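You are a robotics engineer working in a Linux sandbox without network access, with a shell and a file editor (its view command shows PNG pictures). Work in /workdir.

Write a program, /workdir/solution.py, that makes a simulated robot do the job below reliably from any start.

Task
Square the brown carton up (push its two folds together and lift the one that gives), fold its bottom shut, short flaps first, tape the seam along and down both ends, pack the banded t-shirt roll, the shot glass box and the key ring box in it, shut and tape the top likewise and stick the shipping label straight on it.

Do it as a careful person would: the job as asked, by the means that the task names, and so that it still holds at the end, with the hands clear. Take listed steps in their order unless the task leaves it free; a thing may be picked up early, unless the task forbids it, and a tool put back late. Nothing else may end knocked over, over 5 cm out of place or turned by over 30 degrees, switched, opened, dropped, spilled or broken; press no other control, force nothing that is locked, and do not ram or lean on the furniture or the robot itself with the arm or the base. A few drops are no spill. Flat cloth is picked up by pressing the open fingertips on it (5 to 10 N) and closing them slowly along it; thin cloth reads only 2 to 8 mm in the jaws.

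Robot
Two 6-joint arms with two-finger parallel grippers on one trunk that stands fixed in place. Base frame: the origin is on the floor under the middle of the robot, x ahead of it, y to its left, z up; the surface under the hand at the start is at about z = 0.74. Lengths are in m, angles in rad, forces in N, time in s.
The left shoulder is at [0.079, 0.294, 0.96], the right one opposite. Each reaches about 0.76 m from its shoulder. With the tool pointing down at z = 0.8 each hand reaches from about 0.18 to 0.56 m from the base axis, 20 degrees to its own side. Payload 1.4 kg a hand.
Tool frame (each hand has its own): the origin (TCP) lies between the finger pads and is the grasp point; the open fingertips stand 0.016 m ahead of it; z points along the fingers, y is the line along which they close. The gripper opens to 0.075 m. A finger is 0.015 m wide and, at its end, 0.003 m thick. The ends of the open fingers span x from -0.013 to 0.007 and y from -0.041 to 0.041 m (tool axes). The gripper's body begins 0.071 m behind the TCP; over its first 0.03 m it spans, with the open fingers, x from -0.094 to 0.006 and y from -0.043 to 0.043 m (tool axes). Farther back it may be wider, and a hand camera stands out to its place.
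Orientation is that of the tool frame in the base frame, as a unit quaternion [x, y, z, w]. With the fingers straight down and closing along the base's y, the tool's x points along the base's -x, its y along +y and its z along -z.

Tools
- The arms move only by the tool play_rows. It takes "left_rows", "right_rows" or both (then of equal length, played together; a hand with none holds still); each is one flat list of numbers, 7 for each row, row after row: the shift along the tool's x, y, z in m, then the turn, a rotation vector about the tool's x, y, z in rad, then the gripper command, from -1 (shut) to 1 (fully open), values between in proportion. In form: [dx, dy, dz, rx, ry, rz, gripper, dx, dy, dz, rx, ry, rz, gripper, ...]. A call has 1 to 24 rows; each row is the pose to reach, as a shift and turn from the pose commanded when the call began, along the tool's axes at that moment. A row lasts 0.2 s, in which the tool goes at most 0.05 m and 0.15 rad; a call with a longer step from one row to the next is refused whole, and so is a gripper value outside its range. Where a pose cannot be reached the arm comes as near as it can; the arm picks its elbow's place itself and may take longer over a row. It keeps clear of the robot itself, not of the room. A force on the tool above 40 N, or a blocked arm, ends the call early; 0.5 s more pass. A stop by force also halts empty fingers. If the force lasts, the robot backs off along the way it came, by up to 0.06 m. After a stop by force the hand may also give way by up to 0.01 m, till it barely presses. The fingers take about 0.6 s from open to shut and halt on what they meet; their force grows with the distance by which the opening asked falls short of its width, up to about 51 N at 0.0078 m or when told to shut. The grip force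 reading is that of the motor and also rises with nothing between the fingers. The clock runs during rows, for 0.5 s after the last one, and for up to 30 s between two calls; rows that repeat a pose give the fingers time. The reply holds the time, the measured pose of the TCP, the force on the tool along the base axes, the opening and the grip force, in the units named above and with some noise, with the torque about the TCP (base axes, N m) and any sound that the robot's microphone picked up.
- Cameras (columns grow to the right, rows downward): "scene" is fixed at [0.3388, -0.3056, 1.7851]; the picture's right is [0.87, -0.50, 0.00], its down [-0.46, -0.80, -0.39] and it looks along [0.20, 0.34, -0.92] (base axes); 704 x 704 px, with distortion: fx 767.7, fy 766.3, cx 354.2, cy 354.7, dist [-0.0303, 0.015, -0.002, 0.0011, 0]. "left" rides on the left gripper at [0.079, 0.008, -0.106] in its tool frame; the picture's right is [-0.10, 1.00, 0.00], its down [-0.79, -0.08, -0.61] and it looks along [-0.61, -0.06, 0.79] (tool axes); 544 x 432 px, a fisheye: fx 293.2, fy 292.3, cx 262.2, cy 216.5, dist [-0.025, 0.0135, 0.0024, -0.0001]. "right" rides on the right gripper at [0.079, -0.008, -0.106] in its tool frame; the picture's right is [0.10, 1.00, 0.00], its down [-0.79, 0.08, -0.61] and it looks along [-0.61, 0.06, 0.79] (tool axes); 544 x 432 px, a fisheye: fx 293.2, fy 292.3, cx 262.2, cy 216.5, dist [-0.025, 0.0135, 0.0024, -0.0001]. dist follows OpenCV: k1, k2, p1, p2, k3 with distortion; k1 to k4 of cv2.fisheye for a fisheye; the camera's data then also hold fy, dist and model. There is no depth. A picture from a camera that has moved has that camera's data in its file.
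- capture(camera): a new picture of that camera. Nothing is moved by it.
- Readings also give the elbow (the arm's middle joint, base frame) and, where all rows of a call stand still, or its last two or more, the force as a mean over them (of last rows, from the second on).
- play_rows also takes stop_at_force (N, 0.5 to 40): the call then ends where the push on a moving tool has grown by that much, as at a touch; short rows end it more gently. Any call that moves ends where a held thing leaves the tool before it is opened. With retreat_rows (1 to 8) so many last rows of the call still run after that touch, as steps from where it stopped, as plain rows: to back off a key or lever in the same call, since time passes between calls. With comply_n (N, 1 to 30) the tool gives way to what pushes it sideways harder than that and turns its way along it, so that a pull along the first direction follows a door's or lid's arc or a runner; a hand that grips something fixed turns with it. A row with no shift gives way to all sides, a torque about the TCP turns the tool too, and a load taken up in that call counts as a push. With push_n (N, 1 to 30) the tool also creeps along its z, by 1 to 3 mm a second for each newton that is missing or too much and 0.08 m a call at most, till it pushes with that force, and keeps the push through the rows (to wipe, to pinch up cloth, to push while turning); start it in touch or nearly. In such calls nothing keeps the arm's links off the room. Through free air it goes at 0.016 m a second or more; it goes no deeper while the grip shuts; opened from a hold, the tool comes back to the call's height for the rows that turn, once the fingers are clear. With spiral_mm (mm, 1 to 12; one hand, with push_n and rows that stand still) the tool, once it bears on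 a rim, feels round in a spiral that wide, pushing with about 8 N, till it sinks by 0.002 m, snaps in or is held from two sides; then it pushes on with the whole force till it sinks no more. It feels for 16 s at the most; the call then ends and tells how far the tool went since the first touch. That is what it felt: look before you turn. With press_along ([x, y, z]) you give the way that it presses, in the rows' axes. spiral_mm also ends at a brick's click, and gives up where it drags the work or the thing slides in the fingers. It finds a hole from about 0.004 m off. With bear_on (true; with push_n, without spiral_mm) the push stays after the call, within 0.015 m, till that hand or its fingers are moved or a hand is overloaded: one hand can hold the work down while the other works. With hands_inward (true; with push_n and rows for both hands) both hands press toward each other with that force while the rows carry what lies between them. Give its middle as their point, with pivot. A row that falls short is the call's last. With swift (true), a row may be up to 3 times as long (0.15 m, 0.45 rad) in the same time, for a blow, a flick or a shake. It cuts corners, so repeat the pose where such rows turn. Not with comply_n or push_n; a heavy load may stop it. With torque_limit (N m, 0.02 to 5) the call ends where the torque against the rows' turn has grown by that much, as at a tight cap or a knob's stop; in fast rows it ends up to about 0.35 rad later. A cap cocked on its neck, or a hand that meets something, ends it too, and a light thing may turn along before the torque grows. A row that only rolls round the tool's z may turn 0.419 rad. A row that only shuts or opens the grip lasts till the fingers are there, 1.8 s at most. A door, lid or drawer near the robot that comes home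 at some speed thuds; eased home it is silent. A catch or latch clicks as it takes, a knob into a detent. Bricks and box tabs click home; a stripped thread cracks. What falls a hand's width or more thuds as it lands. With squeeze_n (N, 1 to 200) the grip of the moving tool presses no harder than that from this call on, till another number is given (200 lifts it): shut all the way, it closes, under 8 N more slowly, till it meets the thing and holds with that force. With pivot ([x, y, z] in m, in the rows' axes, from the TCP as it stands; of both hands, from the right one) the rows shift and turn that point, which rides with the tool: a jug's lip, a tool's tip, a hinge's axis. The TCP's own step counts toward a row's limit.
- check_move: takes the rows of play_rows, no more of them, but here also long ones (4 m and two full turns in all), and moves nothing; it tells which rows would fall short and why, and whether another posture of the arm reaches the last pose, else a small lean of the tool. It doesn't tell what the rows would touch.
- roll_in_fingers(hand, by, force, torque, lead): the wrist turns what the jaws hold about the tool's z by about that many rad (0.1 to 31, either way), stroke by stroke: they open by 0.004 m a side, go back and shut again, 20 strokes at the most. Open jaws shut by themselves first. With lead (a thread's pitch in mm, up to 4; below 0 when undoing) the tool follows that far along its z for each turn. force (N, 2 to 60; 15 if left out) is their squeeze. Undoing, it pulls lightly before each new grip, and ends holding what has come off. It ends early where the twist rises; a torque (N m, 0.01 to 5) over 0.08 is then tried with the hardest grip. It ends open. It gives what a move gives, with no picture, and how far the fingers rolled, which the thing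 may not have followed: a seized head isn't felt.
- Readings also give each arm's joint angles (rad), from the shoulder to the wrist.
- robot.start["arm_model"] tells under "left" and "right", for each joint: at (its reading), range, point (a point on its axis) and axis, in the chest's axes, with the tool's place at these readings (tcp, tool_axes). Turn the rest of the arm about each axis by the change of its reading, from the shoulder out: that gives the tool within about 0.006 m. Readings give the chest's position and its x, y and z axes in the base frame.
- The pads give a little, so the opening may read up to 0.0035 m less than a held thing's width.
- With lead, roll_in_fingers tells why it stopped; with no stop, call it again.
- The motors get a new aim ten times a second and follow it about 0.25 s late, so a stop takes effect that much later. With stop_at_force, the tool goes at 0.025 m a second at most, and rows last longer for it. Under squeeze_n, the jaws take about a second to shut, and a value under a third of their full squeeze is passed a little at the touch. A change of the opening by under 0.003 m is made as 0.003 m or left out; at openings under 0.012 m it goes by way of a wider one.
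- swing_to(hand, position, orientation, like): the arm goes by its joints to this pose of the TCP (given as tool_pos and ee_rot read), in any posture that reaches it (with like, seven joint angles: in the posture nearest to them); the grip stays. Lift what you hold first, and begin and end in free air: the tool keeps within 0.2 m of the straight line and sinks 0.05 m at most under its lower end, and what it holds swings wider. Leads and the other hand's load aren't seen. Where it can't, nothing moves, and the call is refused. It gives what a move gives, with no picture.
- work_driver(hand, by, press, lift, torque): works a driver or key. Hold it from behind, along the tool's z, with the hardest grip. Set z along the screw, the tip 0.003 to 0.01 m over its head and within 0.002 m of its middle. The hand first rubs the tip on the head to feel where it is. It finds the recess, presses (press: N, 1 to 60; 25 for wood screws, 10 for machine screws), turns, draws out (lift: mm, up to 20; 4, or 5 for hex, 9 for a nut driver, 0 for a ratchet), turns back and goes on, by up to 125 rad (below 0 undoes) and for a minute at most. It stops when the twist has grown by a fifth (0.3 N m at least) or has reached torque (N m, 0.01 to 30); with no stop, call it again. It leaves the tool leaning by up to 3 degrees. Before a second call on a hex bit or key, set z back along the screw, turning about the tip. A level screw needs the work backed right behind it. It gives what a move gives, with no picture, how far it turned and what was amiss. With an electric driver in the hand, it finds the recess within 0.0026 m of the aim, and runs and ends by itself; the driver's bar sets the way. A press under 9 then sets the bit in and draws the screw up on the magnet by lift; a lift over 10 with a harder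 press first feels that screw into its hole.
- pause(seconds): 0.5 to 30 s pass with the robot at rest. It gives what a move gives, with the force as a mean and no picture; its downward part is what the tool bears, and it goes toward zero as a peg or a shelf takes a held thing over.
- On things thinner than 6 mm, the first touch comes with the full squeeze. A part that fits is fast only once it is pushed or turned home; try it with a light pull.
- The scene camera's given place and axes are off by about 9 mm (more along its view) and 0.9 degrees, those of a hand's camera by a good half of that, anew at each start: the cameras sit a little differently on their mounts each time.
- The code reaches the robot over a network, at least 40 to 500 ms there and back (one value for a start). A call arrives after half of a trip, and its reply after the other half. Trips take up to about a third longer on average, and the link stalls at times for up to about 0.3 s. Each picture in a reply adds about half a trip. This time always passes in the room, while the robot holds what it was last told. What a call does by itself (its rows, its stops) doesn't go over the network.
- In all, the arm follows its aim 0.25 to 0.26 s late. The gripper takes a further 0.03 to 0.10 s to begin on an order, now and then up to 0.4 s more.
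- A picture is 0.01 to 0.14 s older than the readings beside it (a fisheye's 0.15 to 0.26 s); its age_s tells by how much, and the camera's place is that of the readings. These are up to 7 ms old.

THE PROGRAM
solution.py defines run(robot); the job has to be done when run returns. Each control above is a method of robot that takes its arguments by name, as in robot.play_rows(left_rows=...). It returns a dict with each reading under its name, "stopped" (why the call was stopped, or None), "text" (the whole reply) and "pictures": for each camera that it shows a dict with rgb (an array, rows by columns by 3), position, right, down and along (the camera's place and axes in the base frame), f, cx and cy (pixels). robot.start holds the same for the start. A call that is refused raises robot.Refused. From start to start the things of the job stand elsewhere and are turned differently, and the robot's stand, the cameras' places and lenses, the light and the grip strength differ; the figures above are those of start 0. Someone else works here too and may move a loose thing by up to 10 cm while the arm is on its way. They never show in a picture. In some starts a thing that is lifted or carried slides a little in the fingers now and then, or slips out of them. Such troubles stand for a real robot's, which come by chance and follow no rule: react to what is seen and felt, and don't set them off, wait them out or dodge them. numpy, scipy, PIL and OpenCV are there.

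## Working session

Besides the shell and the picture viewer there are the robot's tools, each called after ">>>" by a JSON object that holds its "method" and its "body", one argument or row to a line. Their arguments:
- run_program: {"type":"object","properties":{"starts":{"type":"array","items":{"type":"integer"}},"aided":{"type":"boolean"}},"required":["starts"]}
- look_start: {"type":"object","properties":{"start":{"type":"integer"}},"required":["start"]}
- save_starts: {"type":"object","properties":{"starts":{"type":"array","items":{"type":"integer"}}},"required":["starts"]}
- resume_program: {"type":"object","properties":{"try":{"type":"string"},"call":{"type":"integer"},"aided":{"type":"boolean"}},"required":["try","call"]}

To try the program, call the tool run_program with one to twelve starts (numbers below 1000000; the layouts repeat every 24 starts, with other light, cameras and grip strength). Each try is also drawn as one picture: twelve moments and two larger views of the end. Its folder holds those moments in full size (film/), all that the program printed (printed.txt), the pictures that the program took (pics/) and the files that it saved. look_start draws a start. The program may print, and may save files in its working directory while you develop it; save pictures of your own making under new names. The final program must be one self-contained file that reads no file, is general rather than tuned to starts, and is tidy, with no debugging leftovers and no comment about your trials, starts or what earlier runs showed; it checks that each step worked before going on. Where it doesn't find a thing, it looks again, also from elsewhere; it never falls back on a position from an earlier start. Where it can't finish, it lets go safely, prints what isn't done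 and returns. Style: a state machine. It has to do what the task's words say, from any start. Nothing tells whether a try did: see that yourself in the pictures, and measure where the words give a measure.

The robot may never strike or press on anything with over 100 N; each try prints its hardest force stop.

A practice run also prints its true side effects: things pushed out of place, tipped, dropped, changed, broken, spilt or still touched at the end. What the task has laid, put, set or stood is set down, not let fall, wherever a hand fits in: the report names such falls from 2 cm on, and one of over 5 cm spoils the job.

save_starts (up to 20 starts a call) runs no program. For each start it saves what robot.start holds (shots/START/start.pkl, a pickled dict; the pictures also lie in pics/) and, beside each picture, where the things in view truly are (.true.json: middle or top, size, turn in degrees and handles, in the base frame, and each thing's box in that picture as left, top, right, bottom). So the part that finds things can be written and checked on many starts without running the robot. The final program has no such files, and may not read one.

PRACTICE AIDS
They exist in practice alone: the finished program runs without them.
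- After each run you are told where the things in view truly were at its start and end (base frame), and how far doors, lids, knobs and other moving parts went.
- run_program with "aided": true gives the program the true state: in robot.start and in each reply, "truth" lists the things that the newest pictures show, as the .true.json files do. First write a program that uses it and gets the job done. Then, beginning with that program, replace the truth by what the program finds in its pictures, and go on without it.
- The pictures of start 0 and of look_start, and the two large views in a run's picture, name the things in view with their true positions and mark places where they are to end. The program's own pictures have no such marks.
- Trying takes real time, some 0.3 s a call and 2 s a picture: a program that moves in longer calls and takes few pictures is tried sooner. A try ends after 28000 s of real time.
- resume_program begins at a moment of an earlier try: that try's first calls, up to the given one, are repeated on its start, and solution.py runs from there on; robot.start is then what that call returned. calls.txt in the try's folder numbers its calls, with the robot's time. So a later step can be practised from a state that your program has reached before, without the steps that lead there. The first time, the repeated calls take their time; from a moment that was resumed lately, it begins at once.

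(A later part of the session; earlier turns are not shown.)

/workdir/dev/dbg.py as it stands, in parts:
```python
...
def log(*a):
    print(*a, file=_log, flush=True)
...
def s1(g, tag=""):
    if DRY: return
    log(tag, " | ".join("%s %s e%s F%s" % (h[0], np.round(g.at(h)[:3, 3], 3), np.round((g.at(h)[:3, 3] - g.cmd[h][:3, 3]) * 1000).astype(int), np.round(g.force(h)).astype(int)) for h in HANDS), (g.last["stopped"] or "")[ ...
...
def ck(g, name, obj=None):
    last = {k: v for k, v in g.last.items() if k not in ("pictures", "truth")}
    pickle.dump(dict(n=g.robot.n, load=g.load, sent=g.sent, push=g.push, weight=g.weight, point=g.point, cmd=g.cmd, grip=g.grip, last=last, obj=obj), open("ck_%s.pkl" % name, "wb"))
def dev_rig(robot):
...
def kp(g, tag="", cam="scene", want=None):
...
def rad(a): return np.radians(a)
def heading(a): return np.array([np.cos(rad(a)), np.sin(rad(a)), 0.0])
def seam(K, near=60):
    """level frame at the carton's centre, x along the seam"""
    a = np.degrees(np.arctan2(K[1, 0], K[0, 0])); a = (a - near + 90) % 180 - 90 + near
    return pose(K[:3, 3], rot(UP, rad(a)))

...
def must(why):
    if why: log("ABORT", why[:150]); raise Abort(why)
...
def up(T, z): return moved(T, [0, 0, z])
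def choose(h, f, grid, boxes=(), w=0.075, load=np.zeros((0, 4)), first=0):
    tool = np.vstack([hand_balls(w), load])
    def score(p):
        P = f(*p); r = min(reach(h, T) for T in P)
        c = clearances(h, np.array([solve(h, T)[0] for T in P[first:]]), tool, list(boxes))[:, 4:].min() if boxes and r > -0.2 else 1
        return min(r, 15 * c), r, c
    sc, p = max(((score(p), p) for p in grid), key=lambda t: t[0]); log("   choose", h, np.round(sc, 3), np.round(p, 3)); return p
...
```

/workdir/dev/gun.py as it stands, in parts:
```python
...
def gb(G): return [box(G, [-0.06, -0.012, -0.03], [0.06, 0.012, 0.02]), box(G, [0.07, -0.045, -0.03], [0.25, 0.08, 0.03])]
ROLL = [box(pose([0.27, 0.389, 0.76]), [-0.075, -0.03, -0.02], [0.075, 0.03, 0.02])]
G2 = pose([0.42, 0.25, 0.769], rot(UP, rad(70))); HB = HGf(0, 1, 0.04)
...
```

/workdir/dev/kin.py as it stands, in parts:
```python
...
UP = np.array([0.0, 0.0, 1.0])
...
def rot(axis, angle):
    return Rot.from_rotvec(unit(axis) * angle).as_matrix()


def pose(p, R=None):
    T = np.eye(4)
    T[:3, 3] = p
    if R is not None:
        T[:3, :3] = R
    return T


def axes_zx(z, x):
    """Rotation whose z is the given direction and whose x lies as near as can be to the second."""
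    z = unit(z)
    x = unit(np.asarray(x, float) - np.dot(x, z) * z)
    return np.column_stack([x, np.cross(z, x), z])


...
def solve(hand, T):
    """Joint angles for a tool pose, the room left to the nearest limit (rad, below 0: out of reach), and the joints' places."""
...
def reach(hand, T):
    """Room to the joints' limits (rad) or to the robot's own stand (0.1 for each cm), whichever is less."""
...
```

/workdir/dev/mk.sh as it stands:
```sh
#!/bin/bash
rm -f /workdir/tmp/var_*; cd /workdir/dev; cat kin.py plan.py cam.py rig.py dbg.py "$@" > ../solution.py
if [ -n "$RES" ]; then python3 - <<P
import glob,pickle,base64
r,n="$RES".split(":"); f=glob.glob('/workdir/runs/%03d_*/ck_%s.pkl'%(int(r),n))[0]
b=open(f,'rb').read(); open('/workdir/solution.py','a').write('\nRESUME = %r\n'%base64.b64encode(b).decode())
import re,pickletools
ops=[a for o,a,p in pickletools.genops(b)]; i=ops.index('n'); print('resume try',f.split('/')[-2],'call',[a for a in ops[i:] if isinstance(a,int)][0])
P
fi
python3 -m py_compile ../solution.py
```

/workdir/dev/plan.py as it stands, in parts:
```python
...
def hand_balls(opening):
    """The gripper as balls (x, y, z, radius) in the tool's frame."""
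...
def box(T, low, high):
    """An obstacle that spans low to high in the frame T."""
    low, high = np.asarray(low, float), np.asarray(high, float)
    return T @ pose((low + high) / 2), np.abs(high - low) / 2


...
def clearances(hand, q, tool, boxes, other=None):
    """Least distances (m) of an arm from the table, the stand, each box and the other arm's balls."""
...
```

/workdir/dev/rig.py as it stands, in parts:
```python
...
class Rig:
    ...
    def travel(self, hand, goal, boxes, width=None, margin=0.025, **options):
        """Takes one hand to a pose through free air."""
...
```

View /workdir/tmp/a.png

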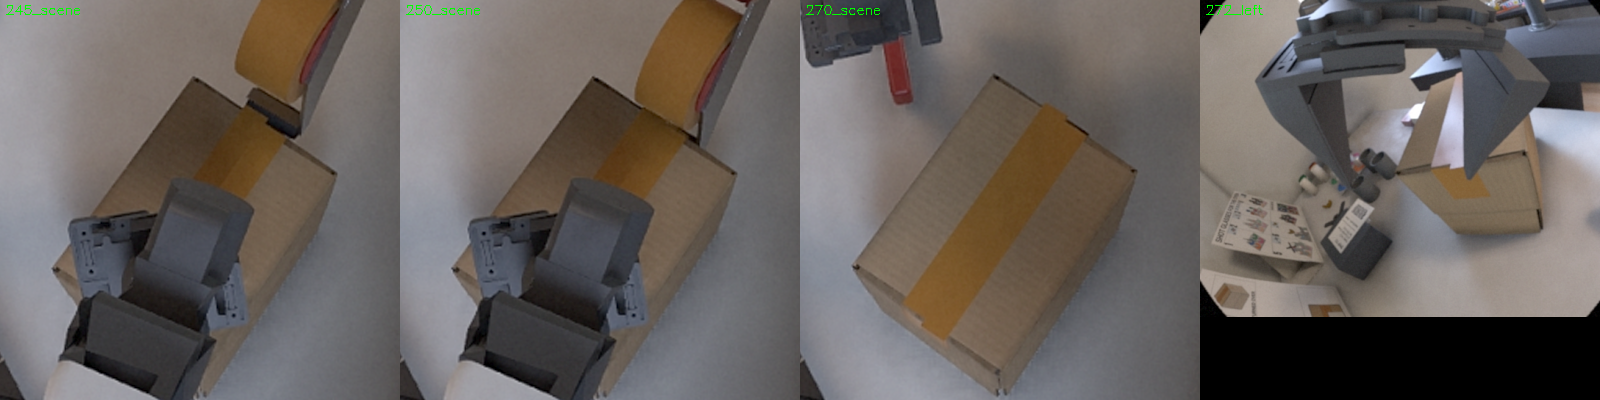

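```bash
cd /workdir; cat > dev/e35.py <<'E'
def run(robot):
    try: go(robot)
    except Abort: pass
def closed_box(F, top=0.125, bottom=0.055): return box(F, [-0.109, -0.079, -bottom], [0.109, 0.079, top])
def roll_over(g, F, things, N=7):
    d = 0.02; Y = F[:3, 1]; A0 = F @ pose([0, 0, -d]); high = 0.905 - A0[2, 3]; low = 0.815 - A0[2, 3]
    def frames(sg):
        return [A0, up(A0, high * 0.6)] + [up(A0, high) @ pose([0, 0, 0], rot([0, 1, 0], sg * rad(t))) for t in range(15, 166, 15)] + [up(A0, z) @ pose([0, 0, 0], rot([0, 1, 0], sg * np.pi)) for z in (low + 0.05, low)]
    def driver(A, sg, out=0.0):
        R = axes_zx([0, -1, 0], [sg, 0, 0]); return A @ pose(np.array([0, 0.0785 + out, 0]) - R @ [-0.003, 0, 0.016], R)
    def pivot(A, off, p, roll, out=0.0):
        R = axes_zx(heading(off) * np.cos(rad(p)) - UP * np.sin(rad(p)), -UP) @ rot(UP, rad(roll))
        return pose(A[:3, 3], F[:3, :3]) @ pose(np.array([0, -0.0785 - out, 0]) - R @ [-0.003, 0, 0.016], R)
    for sg in (1, -1):
        P = [driver(A, sg) for A in frames(sg)]; q = np.array([solve("left", T)[0] for T in P])
        log(sg, np.round([reach("left", T) for T in P], 2), np.round(clearances("left", q, hand_balls(0.055), things).min(0), 3))
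    sg, = choose("left", lambda sg: [driver(A0, sg, 0.03)] + [driver(A, sg) for A in frames(sg)], [(1,), (-1,)], things, 0.055)
    wall = [box(F, [-0.15, -0.07, -0.2], [0.15, 0.07, 0.2]), box(np.eye(4), [0, -1, 0.6], [1, 1, 0.74])]
    p = choose("right", lambda *p: [pivot(A, *p, 0.01) for A in frames(sg)[::7]], itertools.product((60, 70, 80), (15, 25, 35), (-90, -45, 0, 45, 90)), things + wall, 0.0)
    B = things + [closed_box(F, 0.055, 0.13)]
    must(g.travel("left", driver(A0, sg, 0.03), B, 0.055, 0.02)); must(g.travel("right", pivot(A0, *p, 0.03), B, 0.0, 0.02)); kp(g, "pre")
    must(g.go(left=driver(A0, sg), right=pivot(A0, *p), step=0.01)); must(g.go(push=dict(left=-Y * N, right=Y * N), hold=2)); s1(g, "clamped"); kp(g)
    fr = frames(sg)
    for part in (fr[1:5], fr[5:8], fr[8:14], fr[14:]):
        must(g.go(left=[driver(A, sg) for A in part], right=[pivot(A, *p) for A in part], step=0.015, turn=0.1)); s1(g, "roll"); kp(g)
    must(g.go(push=dict(left=[0, 0, 0], right=[0, 0, 0]))); must(g.go(left=driver(fr[-1], sg, 0.03), right=pivot(fr[-1], *p, 0.03), step=0.015))
    return seam(kp(g, "upright", want=pose([*F[:2, 3], 0.795], F[:3, :3])), 25)
def go(robot):
    g = dev_rig(robot); F = g.obj
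    F = roll_over(g, F, gb(G2) + ROLL); ck(g, "upright", F)
E
RES=56:taped dev/mk.sh gun.py flaps.py e35.py; dev/dry | cut -c1-200
```

```text
resume try 056_start14 call 218
1 [-0.76 -0.64 -0.45 -0.37 -0.29 -0.23 -0.17 -0.14 -0.12 -0.12 -0.14 -0.16 -0.2  -0.39 -0.51] [ 0.015 -0.027  0.08   0.034 -0.013  0.039  0.04 ]
-1 [-0.44 -0.33 -0.2  -0.16 -0.14 -0.12 -0.12 -0.14 -0.17 -0.23 -0.29 -0.37 -0.45 -0.7  -0.82] [ 0.015 -0.028  0.08   0.034 -0.004  0.048  0.055]
   choose left [-0.823 -0.823  1.   ] [-1]
   choose right [0.249 0.249 0.017] [80 25  0]
!!REACH left -0.52 [ 0.0793  1.0525  2.5729 -2.0545  0.5224  1.5708] [0.3532 0.1101 0.846 ]
!!REACH left -0.49 [ 0.1117  1.0464  2.5548 -2.0304  0.5548  1.5708] [0.3575 0.1011 0.846 ]
!!REACH left -0.44 [ 0.1728  1.0356  2.5151 -1.9799  0.6158  1.5708] [0.3661 0.083  0.846 ]
!!REACH left -0.41 [ 0.1728  0.977   2.5405 -1.9467  0.6158  1.5708] [0.3661 0.083  0.8578]
!!REACH left -0.14 [ 0.269   0.4652  2.7817 -1.6761  0.7121  0.    ] [0.3688 0.0843 0.902 ]
!!REACH left -0.7 [ 0.3928  1.035   2.7719 -2.2361  0.8359 -1.5708] [0.3715 0.0856 0.865 ]
!!REACH left -0.82 [ 0.3928  1.3015  2.6288 -2.3594  0.8359 -1.5708] [0.3715 0.0856 0.815 ]
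!!REACH left -0.82 [ 0.3928  1.3015  2.6288 -2.3594  0.8359 -1.5708] [0.3715 0.0856 0.815 ]
!!REACH left -0.95 [ 0.2899  1.3709  2.6827 -2.4828  0.733  -1.5708] [0.3586 0.1127 0.815 ]
```

```bash
cd /workdir; ls; ls dev; wc -l dev/*.py
```

```text
__pycache__
dev
pics
runs
shots
solution.py
start0
tmp
cam.py
crop.py
dbg.py
dry
e1.py
e10.py
e11.py
e12.py
e13.py
e14.py
e15.py
e16.py
e17.py
e18.py
e19.py
e2.py
e20.py
e21.py
e22.py
e23.py
e24.py
e25.py
e26.py
e27.py
e28.py
e29.py
e3.py
e30.py
e31.py
e32.py
e33.py
e34.py
e35.py
e4.py
e5.py
e6.py
e7.py
e8.py
e9.py
flaps.py
gun.py
kin.py
last
mk.sh
mont.py
off.py
plan.py
rig.py
show
    47 dev/cam.py
    14 dev/crop.py
   152 dev/dbg.py
    18 dev/e1.py
    44 dev/e10.py
    32 dev/e11.py
    24 dev/e12.py
    24 dev/e13.py
    27 dev/e14.py
    22 dev/e15.py
    27 dev/e16.py
    19 dev/e17.py
    33 dev/e18.py
    18 dev/e19.py
    25 dev/e2.py
    20 dev/e20.py
    20 dev/e21.py
    22 dev/e22.py
    25 dev/e23.py
    13 dev/e24.py
    45 dev/e25.py
    61 dev/e26.py
    17 dev/e27.py
    31 dev/e28.py
    28 dev/e29.py
    13 dev/e3.py
    22 dev/e30.py
    26 dev/e31.py
    20 dev/e32.py
    30 dev/e33.py
    30 dev/e34.py
    30 dev/e35.py
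    26 dev/e4.py
    26 dev/e5.py
    22 dev/e6.py
    16 dev/e7.py
    31 dev/e8.py
    61 dev/e9.py
    50 dev/flaps.py
    45 dev/gun.py
   112 dev/kin.py
    13 dev/mont.py
     9 dev/off.py
   119 dev/plan.py
   119 dev/rig.py
  1628 total
```

```bash
cd /workdir; cat dev/kin.py dev/plan.py dev/rig.py
```

```text
import numpy as np
from scipy.spatial.transform import Rotation as Rot

UP = np.array([0.0, 0.0, 1.0])


def unit(v):
    v = np.asarray(v, float)
    return v / np.linalg.norm(v)


def rot(axis, angle):
    return Rot.from_rotvec(unit(axis) * angle).as_matrix()


def pose(p, R=None):
    T = np.eye(4)
    T[:3, 3] = p
    if R is not None:
        T[:3, :3] = R
    return T


def axes_zx(z, x):
    """Rotation whose z is the given direction and whose x lies as near as can be to the second."""
    z = unit(z)
    x = unit(np.asarray(x, float) - np.dot(x, z) * z)
    return np.column_stack([x, np.cross(z, x), z])


def axes_zy(z, y):
    z = unit(z)
    y = unit(np.asarray(y, float) - np.dot(y, z) * z)
    return np.column_stack([np.cross(y, z), y, z])


def moved(T, shift):
    T = T.copy()
    T[:3, 3] += shift
    return T


def turned(T, axis, angle, about):
    R = rot(axis, angle)
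    about = np.asarray(about, float)
    return pose(about - R @ about, R) @ T


def inv(T):
    return pose(-T[:3, :3].T @ T[:3, 3], T[:3, :3].T)


def apply(T, pts):
    return np.asarray(pts, float) @ T[:3, :3].T + T[:3, 3]


def gap(A, B):
    """Distance and angle between two poses."""
    return np.linalg.norm(B[:3, 3] - A[:3, 3]), Rot.from_matrix(A[:3, :3].T @ B[:3, :3]).magnitude()


def blend(A, B, t):
    turn = Rot.from_matrix(A[:3, :3].T @ B[:3, :3]).as_rotvec()
    return pose(A[:3, 3] + t * (B[:3, 3] - A[:3, 3]), A[:3, :3] @ Rot.from_rotvec(t * turn).as_matrix())


SIDE = {"left": 1.0, "right": -1.0}
UPPER, FORE, FORE_BEND, WRIST = 0.264, float(np.hypot(0.245, 0.06)), float(np.arctan2(0.06, 0.245)), 0.074
WRIST_IN_TOOL = np.array([-0.044, 0.0, -0.1663])
LOW = np.array([-2.583, -1.536, 0.035, -1.536, 0.035, -2.059])
HIGH = np.array([3.019, 2.059, 3.054, 1.536, 3.107, 2.059])
STIFFNESS = np.array([80.0, 80.0, 80.0, 10.0, 10.0, 10.0])


def solve(hand, T):
    """Joint angles for a tool pose, the room left to the nearest limit (rad, below 0: out of reach), and the joints' places."""
    s = SIDE[hand]
    base = np.array([0.06, 0.3 * s, 0.96])
    wrist = T[:3, 3] + T[:3, :3] @ WRIST_IN_TOOL
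    az = np.arctan2(wrist[1] - base[1], wrist[0] - base[0])
    out, side = np.array([np.cos(az), np.sin(az), 0.0]), np.array([-np.sin(az), np.cos(az), 0.0])
    z = T[:3, 2]
    yaw = np.arcsin(np.clip(z @ side, -1, 1))
    pitch = np.arctan2(-z[2], z @ out)
    if pitch < -1.6:
        pitch += 2 * np.pi
    normal = np.sin(pitch) * out + np.cos(pitch) * UP
    shoulder = base + 0.02 * out
    knuckle = wrist - WRIST * (np.cos(pitch) * out - np.sin(pitch) * UP)
    r, h = (knuckle - shoulder) @ out, knuckle[2] - shoulder[2]
    far = np.hypot(r, h)
    bend = np.arccos(np.clip((far ** 2 - UPPER ** 2 - FORE ** 2) / (2 * UPPER * FORE), -1, 1))
    q2 = np.arctan2(r, h) - np.arctan2(FORE * np.sin(bend), UPPER + FORE * np.cos(bend))
    q3 = bend + FORE_BEND
    roll = np.arctan2(np.cross(-normal, T[:3, 0]) @ z, -normal @ T[:3, 0])
    q = np.array([-s * az, q2, q3, pitch - q2 - q3 + np.pi / 2, np.pi / 2 + s * yaw, -s * roll])
    room = min((q - LOW).min(), (HIGH - q).min(), 12.0 * (UPPER + FORE - far))
    elbow = shoulder + UPPER * (np.sin(q2) * out + np.cos(q2) * UP)
    return q, room, (shoulder, elbow, knuckle, wrist)


HAND_BALLS = np.array([[-0.044, 0, -0.125, 0.071], [-0.044, 0, -0.085, 0.042], [0.085, 0, -0.11, 0.032], [0, 0, 0, 0.035]])


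def reach(hand, T):
    """Room to the joints' limits (rad) or to the robot's own stand (0.1 for each cm), whichever is less."""
    _, room, (_, _, knuckle, wrist) = solve(hand, T)
    balls = np.vstack([np.column_stack([apply(T, HAND_BALLS[:, :3]), HAND_BALLS[:, 3]]), [*knuckle, 0.04], [*wrist, 0.04]])
    x, y, z, r = balls.T
    bench = np.hypot(np.maximum(x - 0.16, 0), np.maximum(z - 0.841, 0)) - r
    block = np.sqrt(np.maximum(x - 0.098, 0) ** 2 + np.maximum(np.abs(np.abs(y) - 0.3) - 0.06, 0) ** 2 + np.maximum(z - 1.0, 0) ** 2) - r
    return min(room, 10 * min(bench.min(), block.min(), (x - r).min() - 0.06))
TABLE = 0.74


def forward(hand, q):
    """Tool poses and the places of shoulder, elbow, knuckle and wrist for rows of joint angles."""
    s = SIDE[hand]
    az, pitch = -s * q[..., 0:1], q[..., 1:4].sum(-1, keepdims=True) - np.pi / 2
    yaw, roll = s * (q[..., 4:5] - np.pi / 2), -s * q[..., 5:6]
    out = np.concatenate([np.cos(az), np.sin(az), 0 * az], -1)
    side = np.cross(UP, out)

    def raised(angle):
        return np.sin(angle) * out + np.cos(angle) * UP
    shoulder = np.array([0.06, 0.3 * s, 0.96]) + 0.02 * out
    elbow = shoulder + UPPER * raised(q[..., 1:2])
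    knuckle = elbow + FORE * raised(q[..., 1:2] + q[..., 2:3] - FORE_BEND)
    wrist = knuckle + WRIST * raised(pitch + np.pi / 2)
    z = np.cos(yaw) * raised(pitch + np.pi / 2) + np.sin(yaw) * side
    x = -np.cos(roll) * raised(pitch) - np.sin(roll) * np.cross(z, raised(pitch))
    T = np.zeros(q.shape[:-1] + (4, 4))
    T[..., :3, :3] = np.stack([x, np.cross(z, x), z], -1)
    T[..., :3, 3] = wrist - T[..., :3, :3] @ WRIST_IN_TOOL
    T[..., 3, 3] = 1
    return T, (shoulder, elbow, knuckle, wrist)


def hand_balls(opening):
    """The gripper as balls (x, y, z, radius) in the tool's frame."""
    w = opening / 2
    finger = np.array([[-0.003, w + 0.002, 0.006, 0.010], [-0.008, w + 0.004, -0.015, 0.014], [-0.028, w + 0.004, -0.018, 0.012],
                       [-0.012, w + 0.007, -0.045, 0.018], [-0.047, w + 0.007, -0.047, 0.018],
                       [-0.018, w + 0.007, -0.078, 0.024], [-0.070, w + 0.007, -0.078, 0.024]])
    body = [[-0.044, 0, -0.088, 0.042], [-0.044, 0, -0.125, 0.055], [0.035, 0, -0.118, 0.018], [0.085, 0, -0.11, 0.03]]
    return np.vstack([finger, finger * [1, -1, 1, 1], body])


def arm_balls(hand, q, tool):
    """Centres and radii of the balls that stand for an arm, with those of its tool last."""
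    T, (shoulder, elbow, knuckle, wrist) = forward(hand, q)
    links = [(shoulder + elbow) / 2] + [elbow + t * (knuckle - elbow) for t in (0, 0.2, 0.4, 0.6, 0.8, 1)] + [wrist]
    held = tool[:, :3] @ np.swapaxes(T[..., :3, :3], -1, -2) + T[..., None, :3, 3]
    return np.concatenate([np.stack(links, -2), held], -2), np.concatenate([[0.05, 0.05, 0.04, 0.04, 0.04, 0.04, 0.06, 0.06], tool[:, 3]])


def box(T, low, high):
    """An obstacle that spans low to high in the frame T."""
    low, high = np.asarray(low, float), np.asarray(high, float)
    return T @ pose((low + high) / 2), np.abs(high - low) / 2


STAND = [box(np.eye(4), [-0.3, -0.8, 0.5], [0.16, 0.8, 0.84]), box(np.eye(4), [-0.3, -0.2, 0.5], [0.06, 0.2, 1.5])]


def clearances(hand, q, tool, boxes, other=None):
    """Least distances (m) of an arm from the table, the stand, each box and the other arm's balls."""
    centres, radii = arm_balls(hand, q, tool)
    out = [(centres[..., 2] - radii).min(-1) - TABLE]
    shoulder = box(np.eye(4), [0, 0.24 * SIDE[hand], 0.8], [0.098, 0.36 * SIDE[hand], 1.0])
    for first, (T, half) in [(6, b) for b in STAND + [shoulder]] + [(0, b) for b in boxes]:
        d = np.abs((centres[..., first:, :] - T[:3, 3]) @ T[:3, :3]) - half
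        out.append((np.linalg.norm(np.maximum(d, 0), axis=-1) + np.minimum(d.max(-1), 0) - radii[first:]).min(-1))
    if other is not None:
        square = (centres ** 2).sum(-1)[..., None] + (other[0] ** 2).sum(-1) - 2 * centres @ other[0].T
        out.append((np.sqrt(np.maximum(square, 0)) - radii[:, None] - other[1]).min((-1, -2)))
    return np.stack(out, -1)


def find_way(hand, start, goal, tool, boxes, other, margin=0.025):
    """Rows of joint angles that lead from start to goal round the obstacles, and how far they cut into the margin."""
    ends = np.array([solve(hand, T)[0] for T in (start, goal)])
    tight = np.minimum(clearances(hand, ends, tool, boxes, other), margin)
    end_balls = arm_balls(hand, ends, tool)[0]
    t = np.linspace(0, 1, 12, endpoint=False)[:, None]

    def lay(vias):
        knots = [np.broadcast_to(ends[0], vias[:, 0].shape), *np.swapaxes(vias, 0, 1), np.broadcast_to(ends[1], vias[:, 0].shape)]
        return np.concatenate([a[:, None] + t * (b - a)[:, None] for a, b in zip(knots, knots[1:])] + [knots[-1][:, None]], 1)

    def judge(vias):
        q = lay(vias)
        centres = arm_balls(hand, q, tool)[0]
        away = [np.linalg.norm(centres - e, axis=-1).max(-1)[..., None] for e in end_balls]
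        wanted = np.minimum(margin, np.minimum(*[c + 0.12 * d for c, d in zip(tight, away)]))
        cut = np.maximum(wanted - clearances(hand, q, tool, boxes, other), 0).max(-1)
        ahead = (centres[..., 7, :2] - [0.06, 0.3 * SIDE[hand]]) * np.stack([np.cos(q[..., 0]), -SIDE[hand] * np.sin(q[..., 0])], -1)
        cut = np.maximum(cut, 0.07 - ahead.sum(-1))
        steps = np.linalg.norm(np.diff(centres, axis=1), axis=-1).max(-1)
        return steps.sum(1) + 2 * (steps ** 2).sum(1) + 60 * cut.max(1) + 10 * cut.sum(1), cut.max(1)

    best = np.array([[ends[0] + k / 4 * (ends[1] - ends[0]) for k in (1, 2, 3)]])
    cost, cut = judge(best)
    dice = np.random.default_rng(0)
    for k in range(60):
        if cut[0] < 0.002 and (k == 0 or k > 8):
            break
        spread = dice.choice([0.03, 0.08, 0.2, 0.5], (48, 1, 1))
        noise = dice.normal(size=(48, 1, 6)) + dice.normal(size=(48, 3, 6))
        tries = np.clip(best + spread * noise * (dice.random((48, 3, 1)) < 0.6), LOW + 0.06, HIGH - 0.06)
        tries[..., 2] = np.maximum(tries[..., 2], 0.55)
        costs, cuts = judge(tries)
        i = int(np.argmin(costs))
        if costs[i] < cost[0]:
            best, cost, cut = tries[i:i + 1], costs[i:i + 1], cuts[i:i + 1]
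    return lay(best)[0], float(cut[0])


def thinned(poses, step=0.04, turn=0.13):
    """The same way in as few rows as the limits of a row allow."""
    fine = [poses[0]]
    for A, B in zip(poses, poses[1:]):
        d, a = gap(A, B)
        n = int(5 * max(d / step, a / turn)) + 1
        fine += [blend(A, B, (i + 1) / n) for i in range(n)]
    rows = [fine[0]]
    for T, following in zip(fine[1:], fine[2:]):
        d, a = gap(rows[-1], following)
        if d > step or a > turn:
            rows.append(T)
    return rows[1:] + [fine[-1]]
HANDS = ("left", "right")
FINGERTIP = np.array([0.0, 0.0, 0.016])


class Rig:
    """The two arms, moved by absolute tool poses, with their give under loads and pushes allowed for."""

    def __init__(self, robot):
        self.robot = robot
        self.last = robot.start
        self.cmd = {h: self.at(h) for h in HANDS}
        self.sent = dict(self.cmd)
        self.grip = {h: float(np.clip(self.last[h + "_finger_gap"] / 0.0375 - 1, -1, 1)) for h in HANDS}
        self.push = {h: np.zeros(3) for h in HANDS}
        self.load, self.weight, self.point = {}, {}, {}
        for h in HANDS:
            self.carry(h)

    def carry(self, hand, balls=np.zeros((0, 4)), weight=0.0, middle=FINGERTIP, point=FINGERTIP):
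        """Tells what a hand holds: its shape, its weight, its centre of mass and the point that does the pushing."""
        self.load[hand], self.weight[hand], self.point[hand] = balls, (weight, middle), point

    def at(self, hand):
        return pose(self.last[hand + "_tool_pos"], Rot.from_quat(self.last[hand + "_ee_rot"]).as_matrix())

    def force(self, hand):
        return np.array(self.last[hand + "_force"])

    def opening(self, hand):
        return self.last[hand + "_finger_gap"]

    def aim(self, hand, T, push):
        """The pose to ask for so that the tool is at T while it bears its load and exerts the push."""
        weight, middle = self.weight[hand]
        if not weight and not push.any():
            return T
        q = solve(hand, T)[0]
        near = forward(hand, q + np.vstack([np.zeros(6), 1e-5 * np.eye(6)]))[0]
        work = (near @ [*middle, 1])[:, 2] * weight + (near @ [*self.point[hand], 1])[:, :3] @ push
        return T @ inv(near[0]) @ forward(hand, q + (work[1:] - work[0]) / 1e-5 / STIFFNESS)[0]

    def rows(self, paths, grips=None, pushes=None, **options):
        """Plays equally long lists of poses; returns why it was stopped, or None."""
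        count = len(next(iter(paths.values())))
        grips = {h: (grips or {}).get(h, [self.grip[h]] * count) for h in paths}
        pushes = {h: (pushes or {}).get(h, [self.push[h]] * count) for h in paths}
        table, before = [], dict(self.sent)
        for k in range(count):
            aims = {h: self.aim(h, paths[h][k], pushes[h][k]) for h in paths}
            n = int(max(max(d / 0.049, a / 0.148) for d, a in (gap(before[h], aims[h]) for h in paths))) + 1
            table += [{h: (blend(before[h], aims[h], (i + 1) / n), float(grips[h][k])) for h in paths} for i in range(n)]
            before = aims
        for part in np.array_split(np.arange(len(table)), -(-len(table) // 24)):
            args = {}
            for h in paths:
                back, flat = inv(self.sent[h]), []
                for k in part:
                    self.sent[h], self.grip[h] = table[k][h]
                    D = back @ self.sent[h]
                    flat += [*D[:3, 3], *Rot.from_matrix(D[:3, :3]).as_rotvec(), self.grip[h]]
                args[h + "_rows"] = [round(float(v), 6) for v in flat]
            self.last = self.robot.play_rows(**args, **options)
            why = self.last["stopped"] or ("out of reach" if "out of reach" in self.last["text"] else None)
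            if why:
                for h in paths:
                    self.cmd[h], self.sent[h], self.push[h] = self.at(h), self.at(h), np.zeros(3)
                return why
        for h in paths:
            self.cmd[h], self.push[h] = paths[h][-1], pushes[h][-1]
        return None

    def go(self, step=0.04, turn=0.14, hold=0, jaws=None, push=None, **kw):
        """Moves the named hands through their lists of poses together, at most `step` m and `turn` rad a row.

        `push` gives for a hand the force to exert at each of its poses, or one force for all."""
        ways = {h: kw.pop(h) for h in HANDS if kw.get(h) is not None}
        kw = {k: v for k, v in kw.items() if k not in HANDS}
        ways = {h: [w] if isinstance(w, np.ndarray) else list(w) for h, w in ways.items()}
        for h, width in (jaws or {}).items():
            self.grip[h] = float(np.clip(width / 0.0375 - 1, -1, 1))
        for h in [*(jaws or {}), *(push or {})]:
            ways.setdefault(h, [self.cmd[h]])
        legs = max(len(w) for w in ways.values())
        ways = {h: [self.cmd[h]] + w + [w[-1]] * (legs - len(w)) for h, w in ways.items()}
        forces = {h: [self.push[h], *np.broadcast_to(np.asarray((push or {}).get(h, self.push[h]), float), (legs, 3))] for h in ways}
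        paths, pushes = {h: [] for h in ways}, {h: [] for h in ways}
        for k in range(legs):
            gaps = [gap(w[k], w[k + 1]) for w in ways.values()]
            change = max(np.linalg.norm(f[k + 1] - f[k]) for f in forces.values())
            n = max(1, int(np.ceil(max(change / 3, *(max(d / step, a / turn) for d, a in gaps)) - 1e-6)))
            for h, w in ways.items():
                paths[h] += [blend(w[k], w[k + 1], (i + 1) / n) for i in range(n)]
                pushes[h] += [forces[h][k] + (i + 1) / n * (forces[h][k + 1] - forces[h][k]) for i in range(n)]
        return self.rows({h: p + [p[-1]] * hold for h, p in paths.items()}, None, {h: p + [p[-1]] * hold for h, p in pushes.items()}, **kw)

    def picture(self, camera):
        reply = self.robot.capture(camera=camera)
        self.seen = reply
        return reply["pictures"][camera]

    def tool(self, hand):
        """The balls of a gripper, as it is told to stand, and of what it holds."""
        return np.vstack([hand_balls(max(self.opening(hand), (self.grip[hand] + 1) * 0.0375)), self.load[hand]])

    def other_arm(self, hand):
        other = HANDS[hand == "left"]
        return arm_balls(other, solve(other, self.cmd[other])[0], self.tool(other))

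    def travel(self, hand, goal, boxes, width=None, margin=0.025, **options):
        """Takes one hand to a pose through free air."""
        if width is not None:
            self.grip[hand] = float(np.clip(width / 0.0375 - 1, -1, 1))
        q, cut = find_way(hand, self.cmd[hand], goal, self.tool(hand), boxes, self.other_arm(hand), margin)
        if cut > 0.004: log("!!CUT", hand, round(cut, 3))
        if cut > 0.7 * margin:
            return "no free way"
        self.push[hand] = np.zeros(3)
        way = [self.cmd[hand], *forward(hand, q[1:-1])[0], goal]
        return self.rows({hand: thinned(way, **options)})
```

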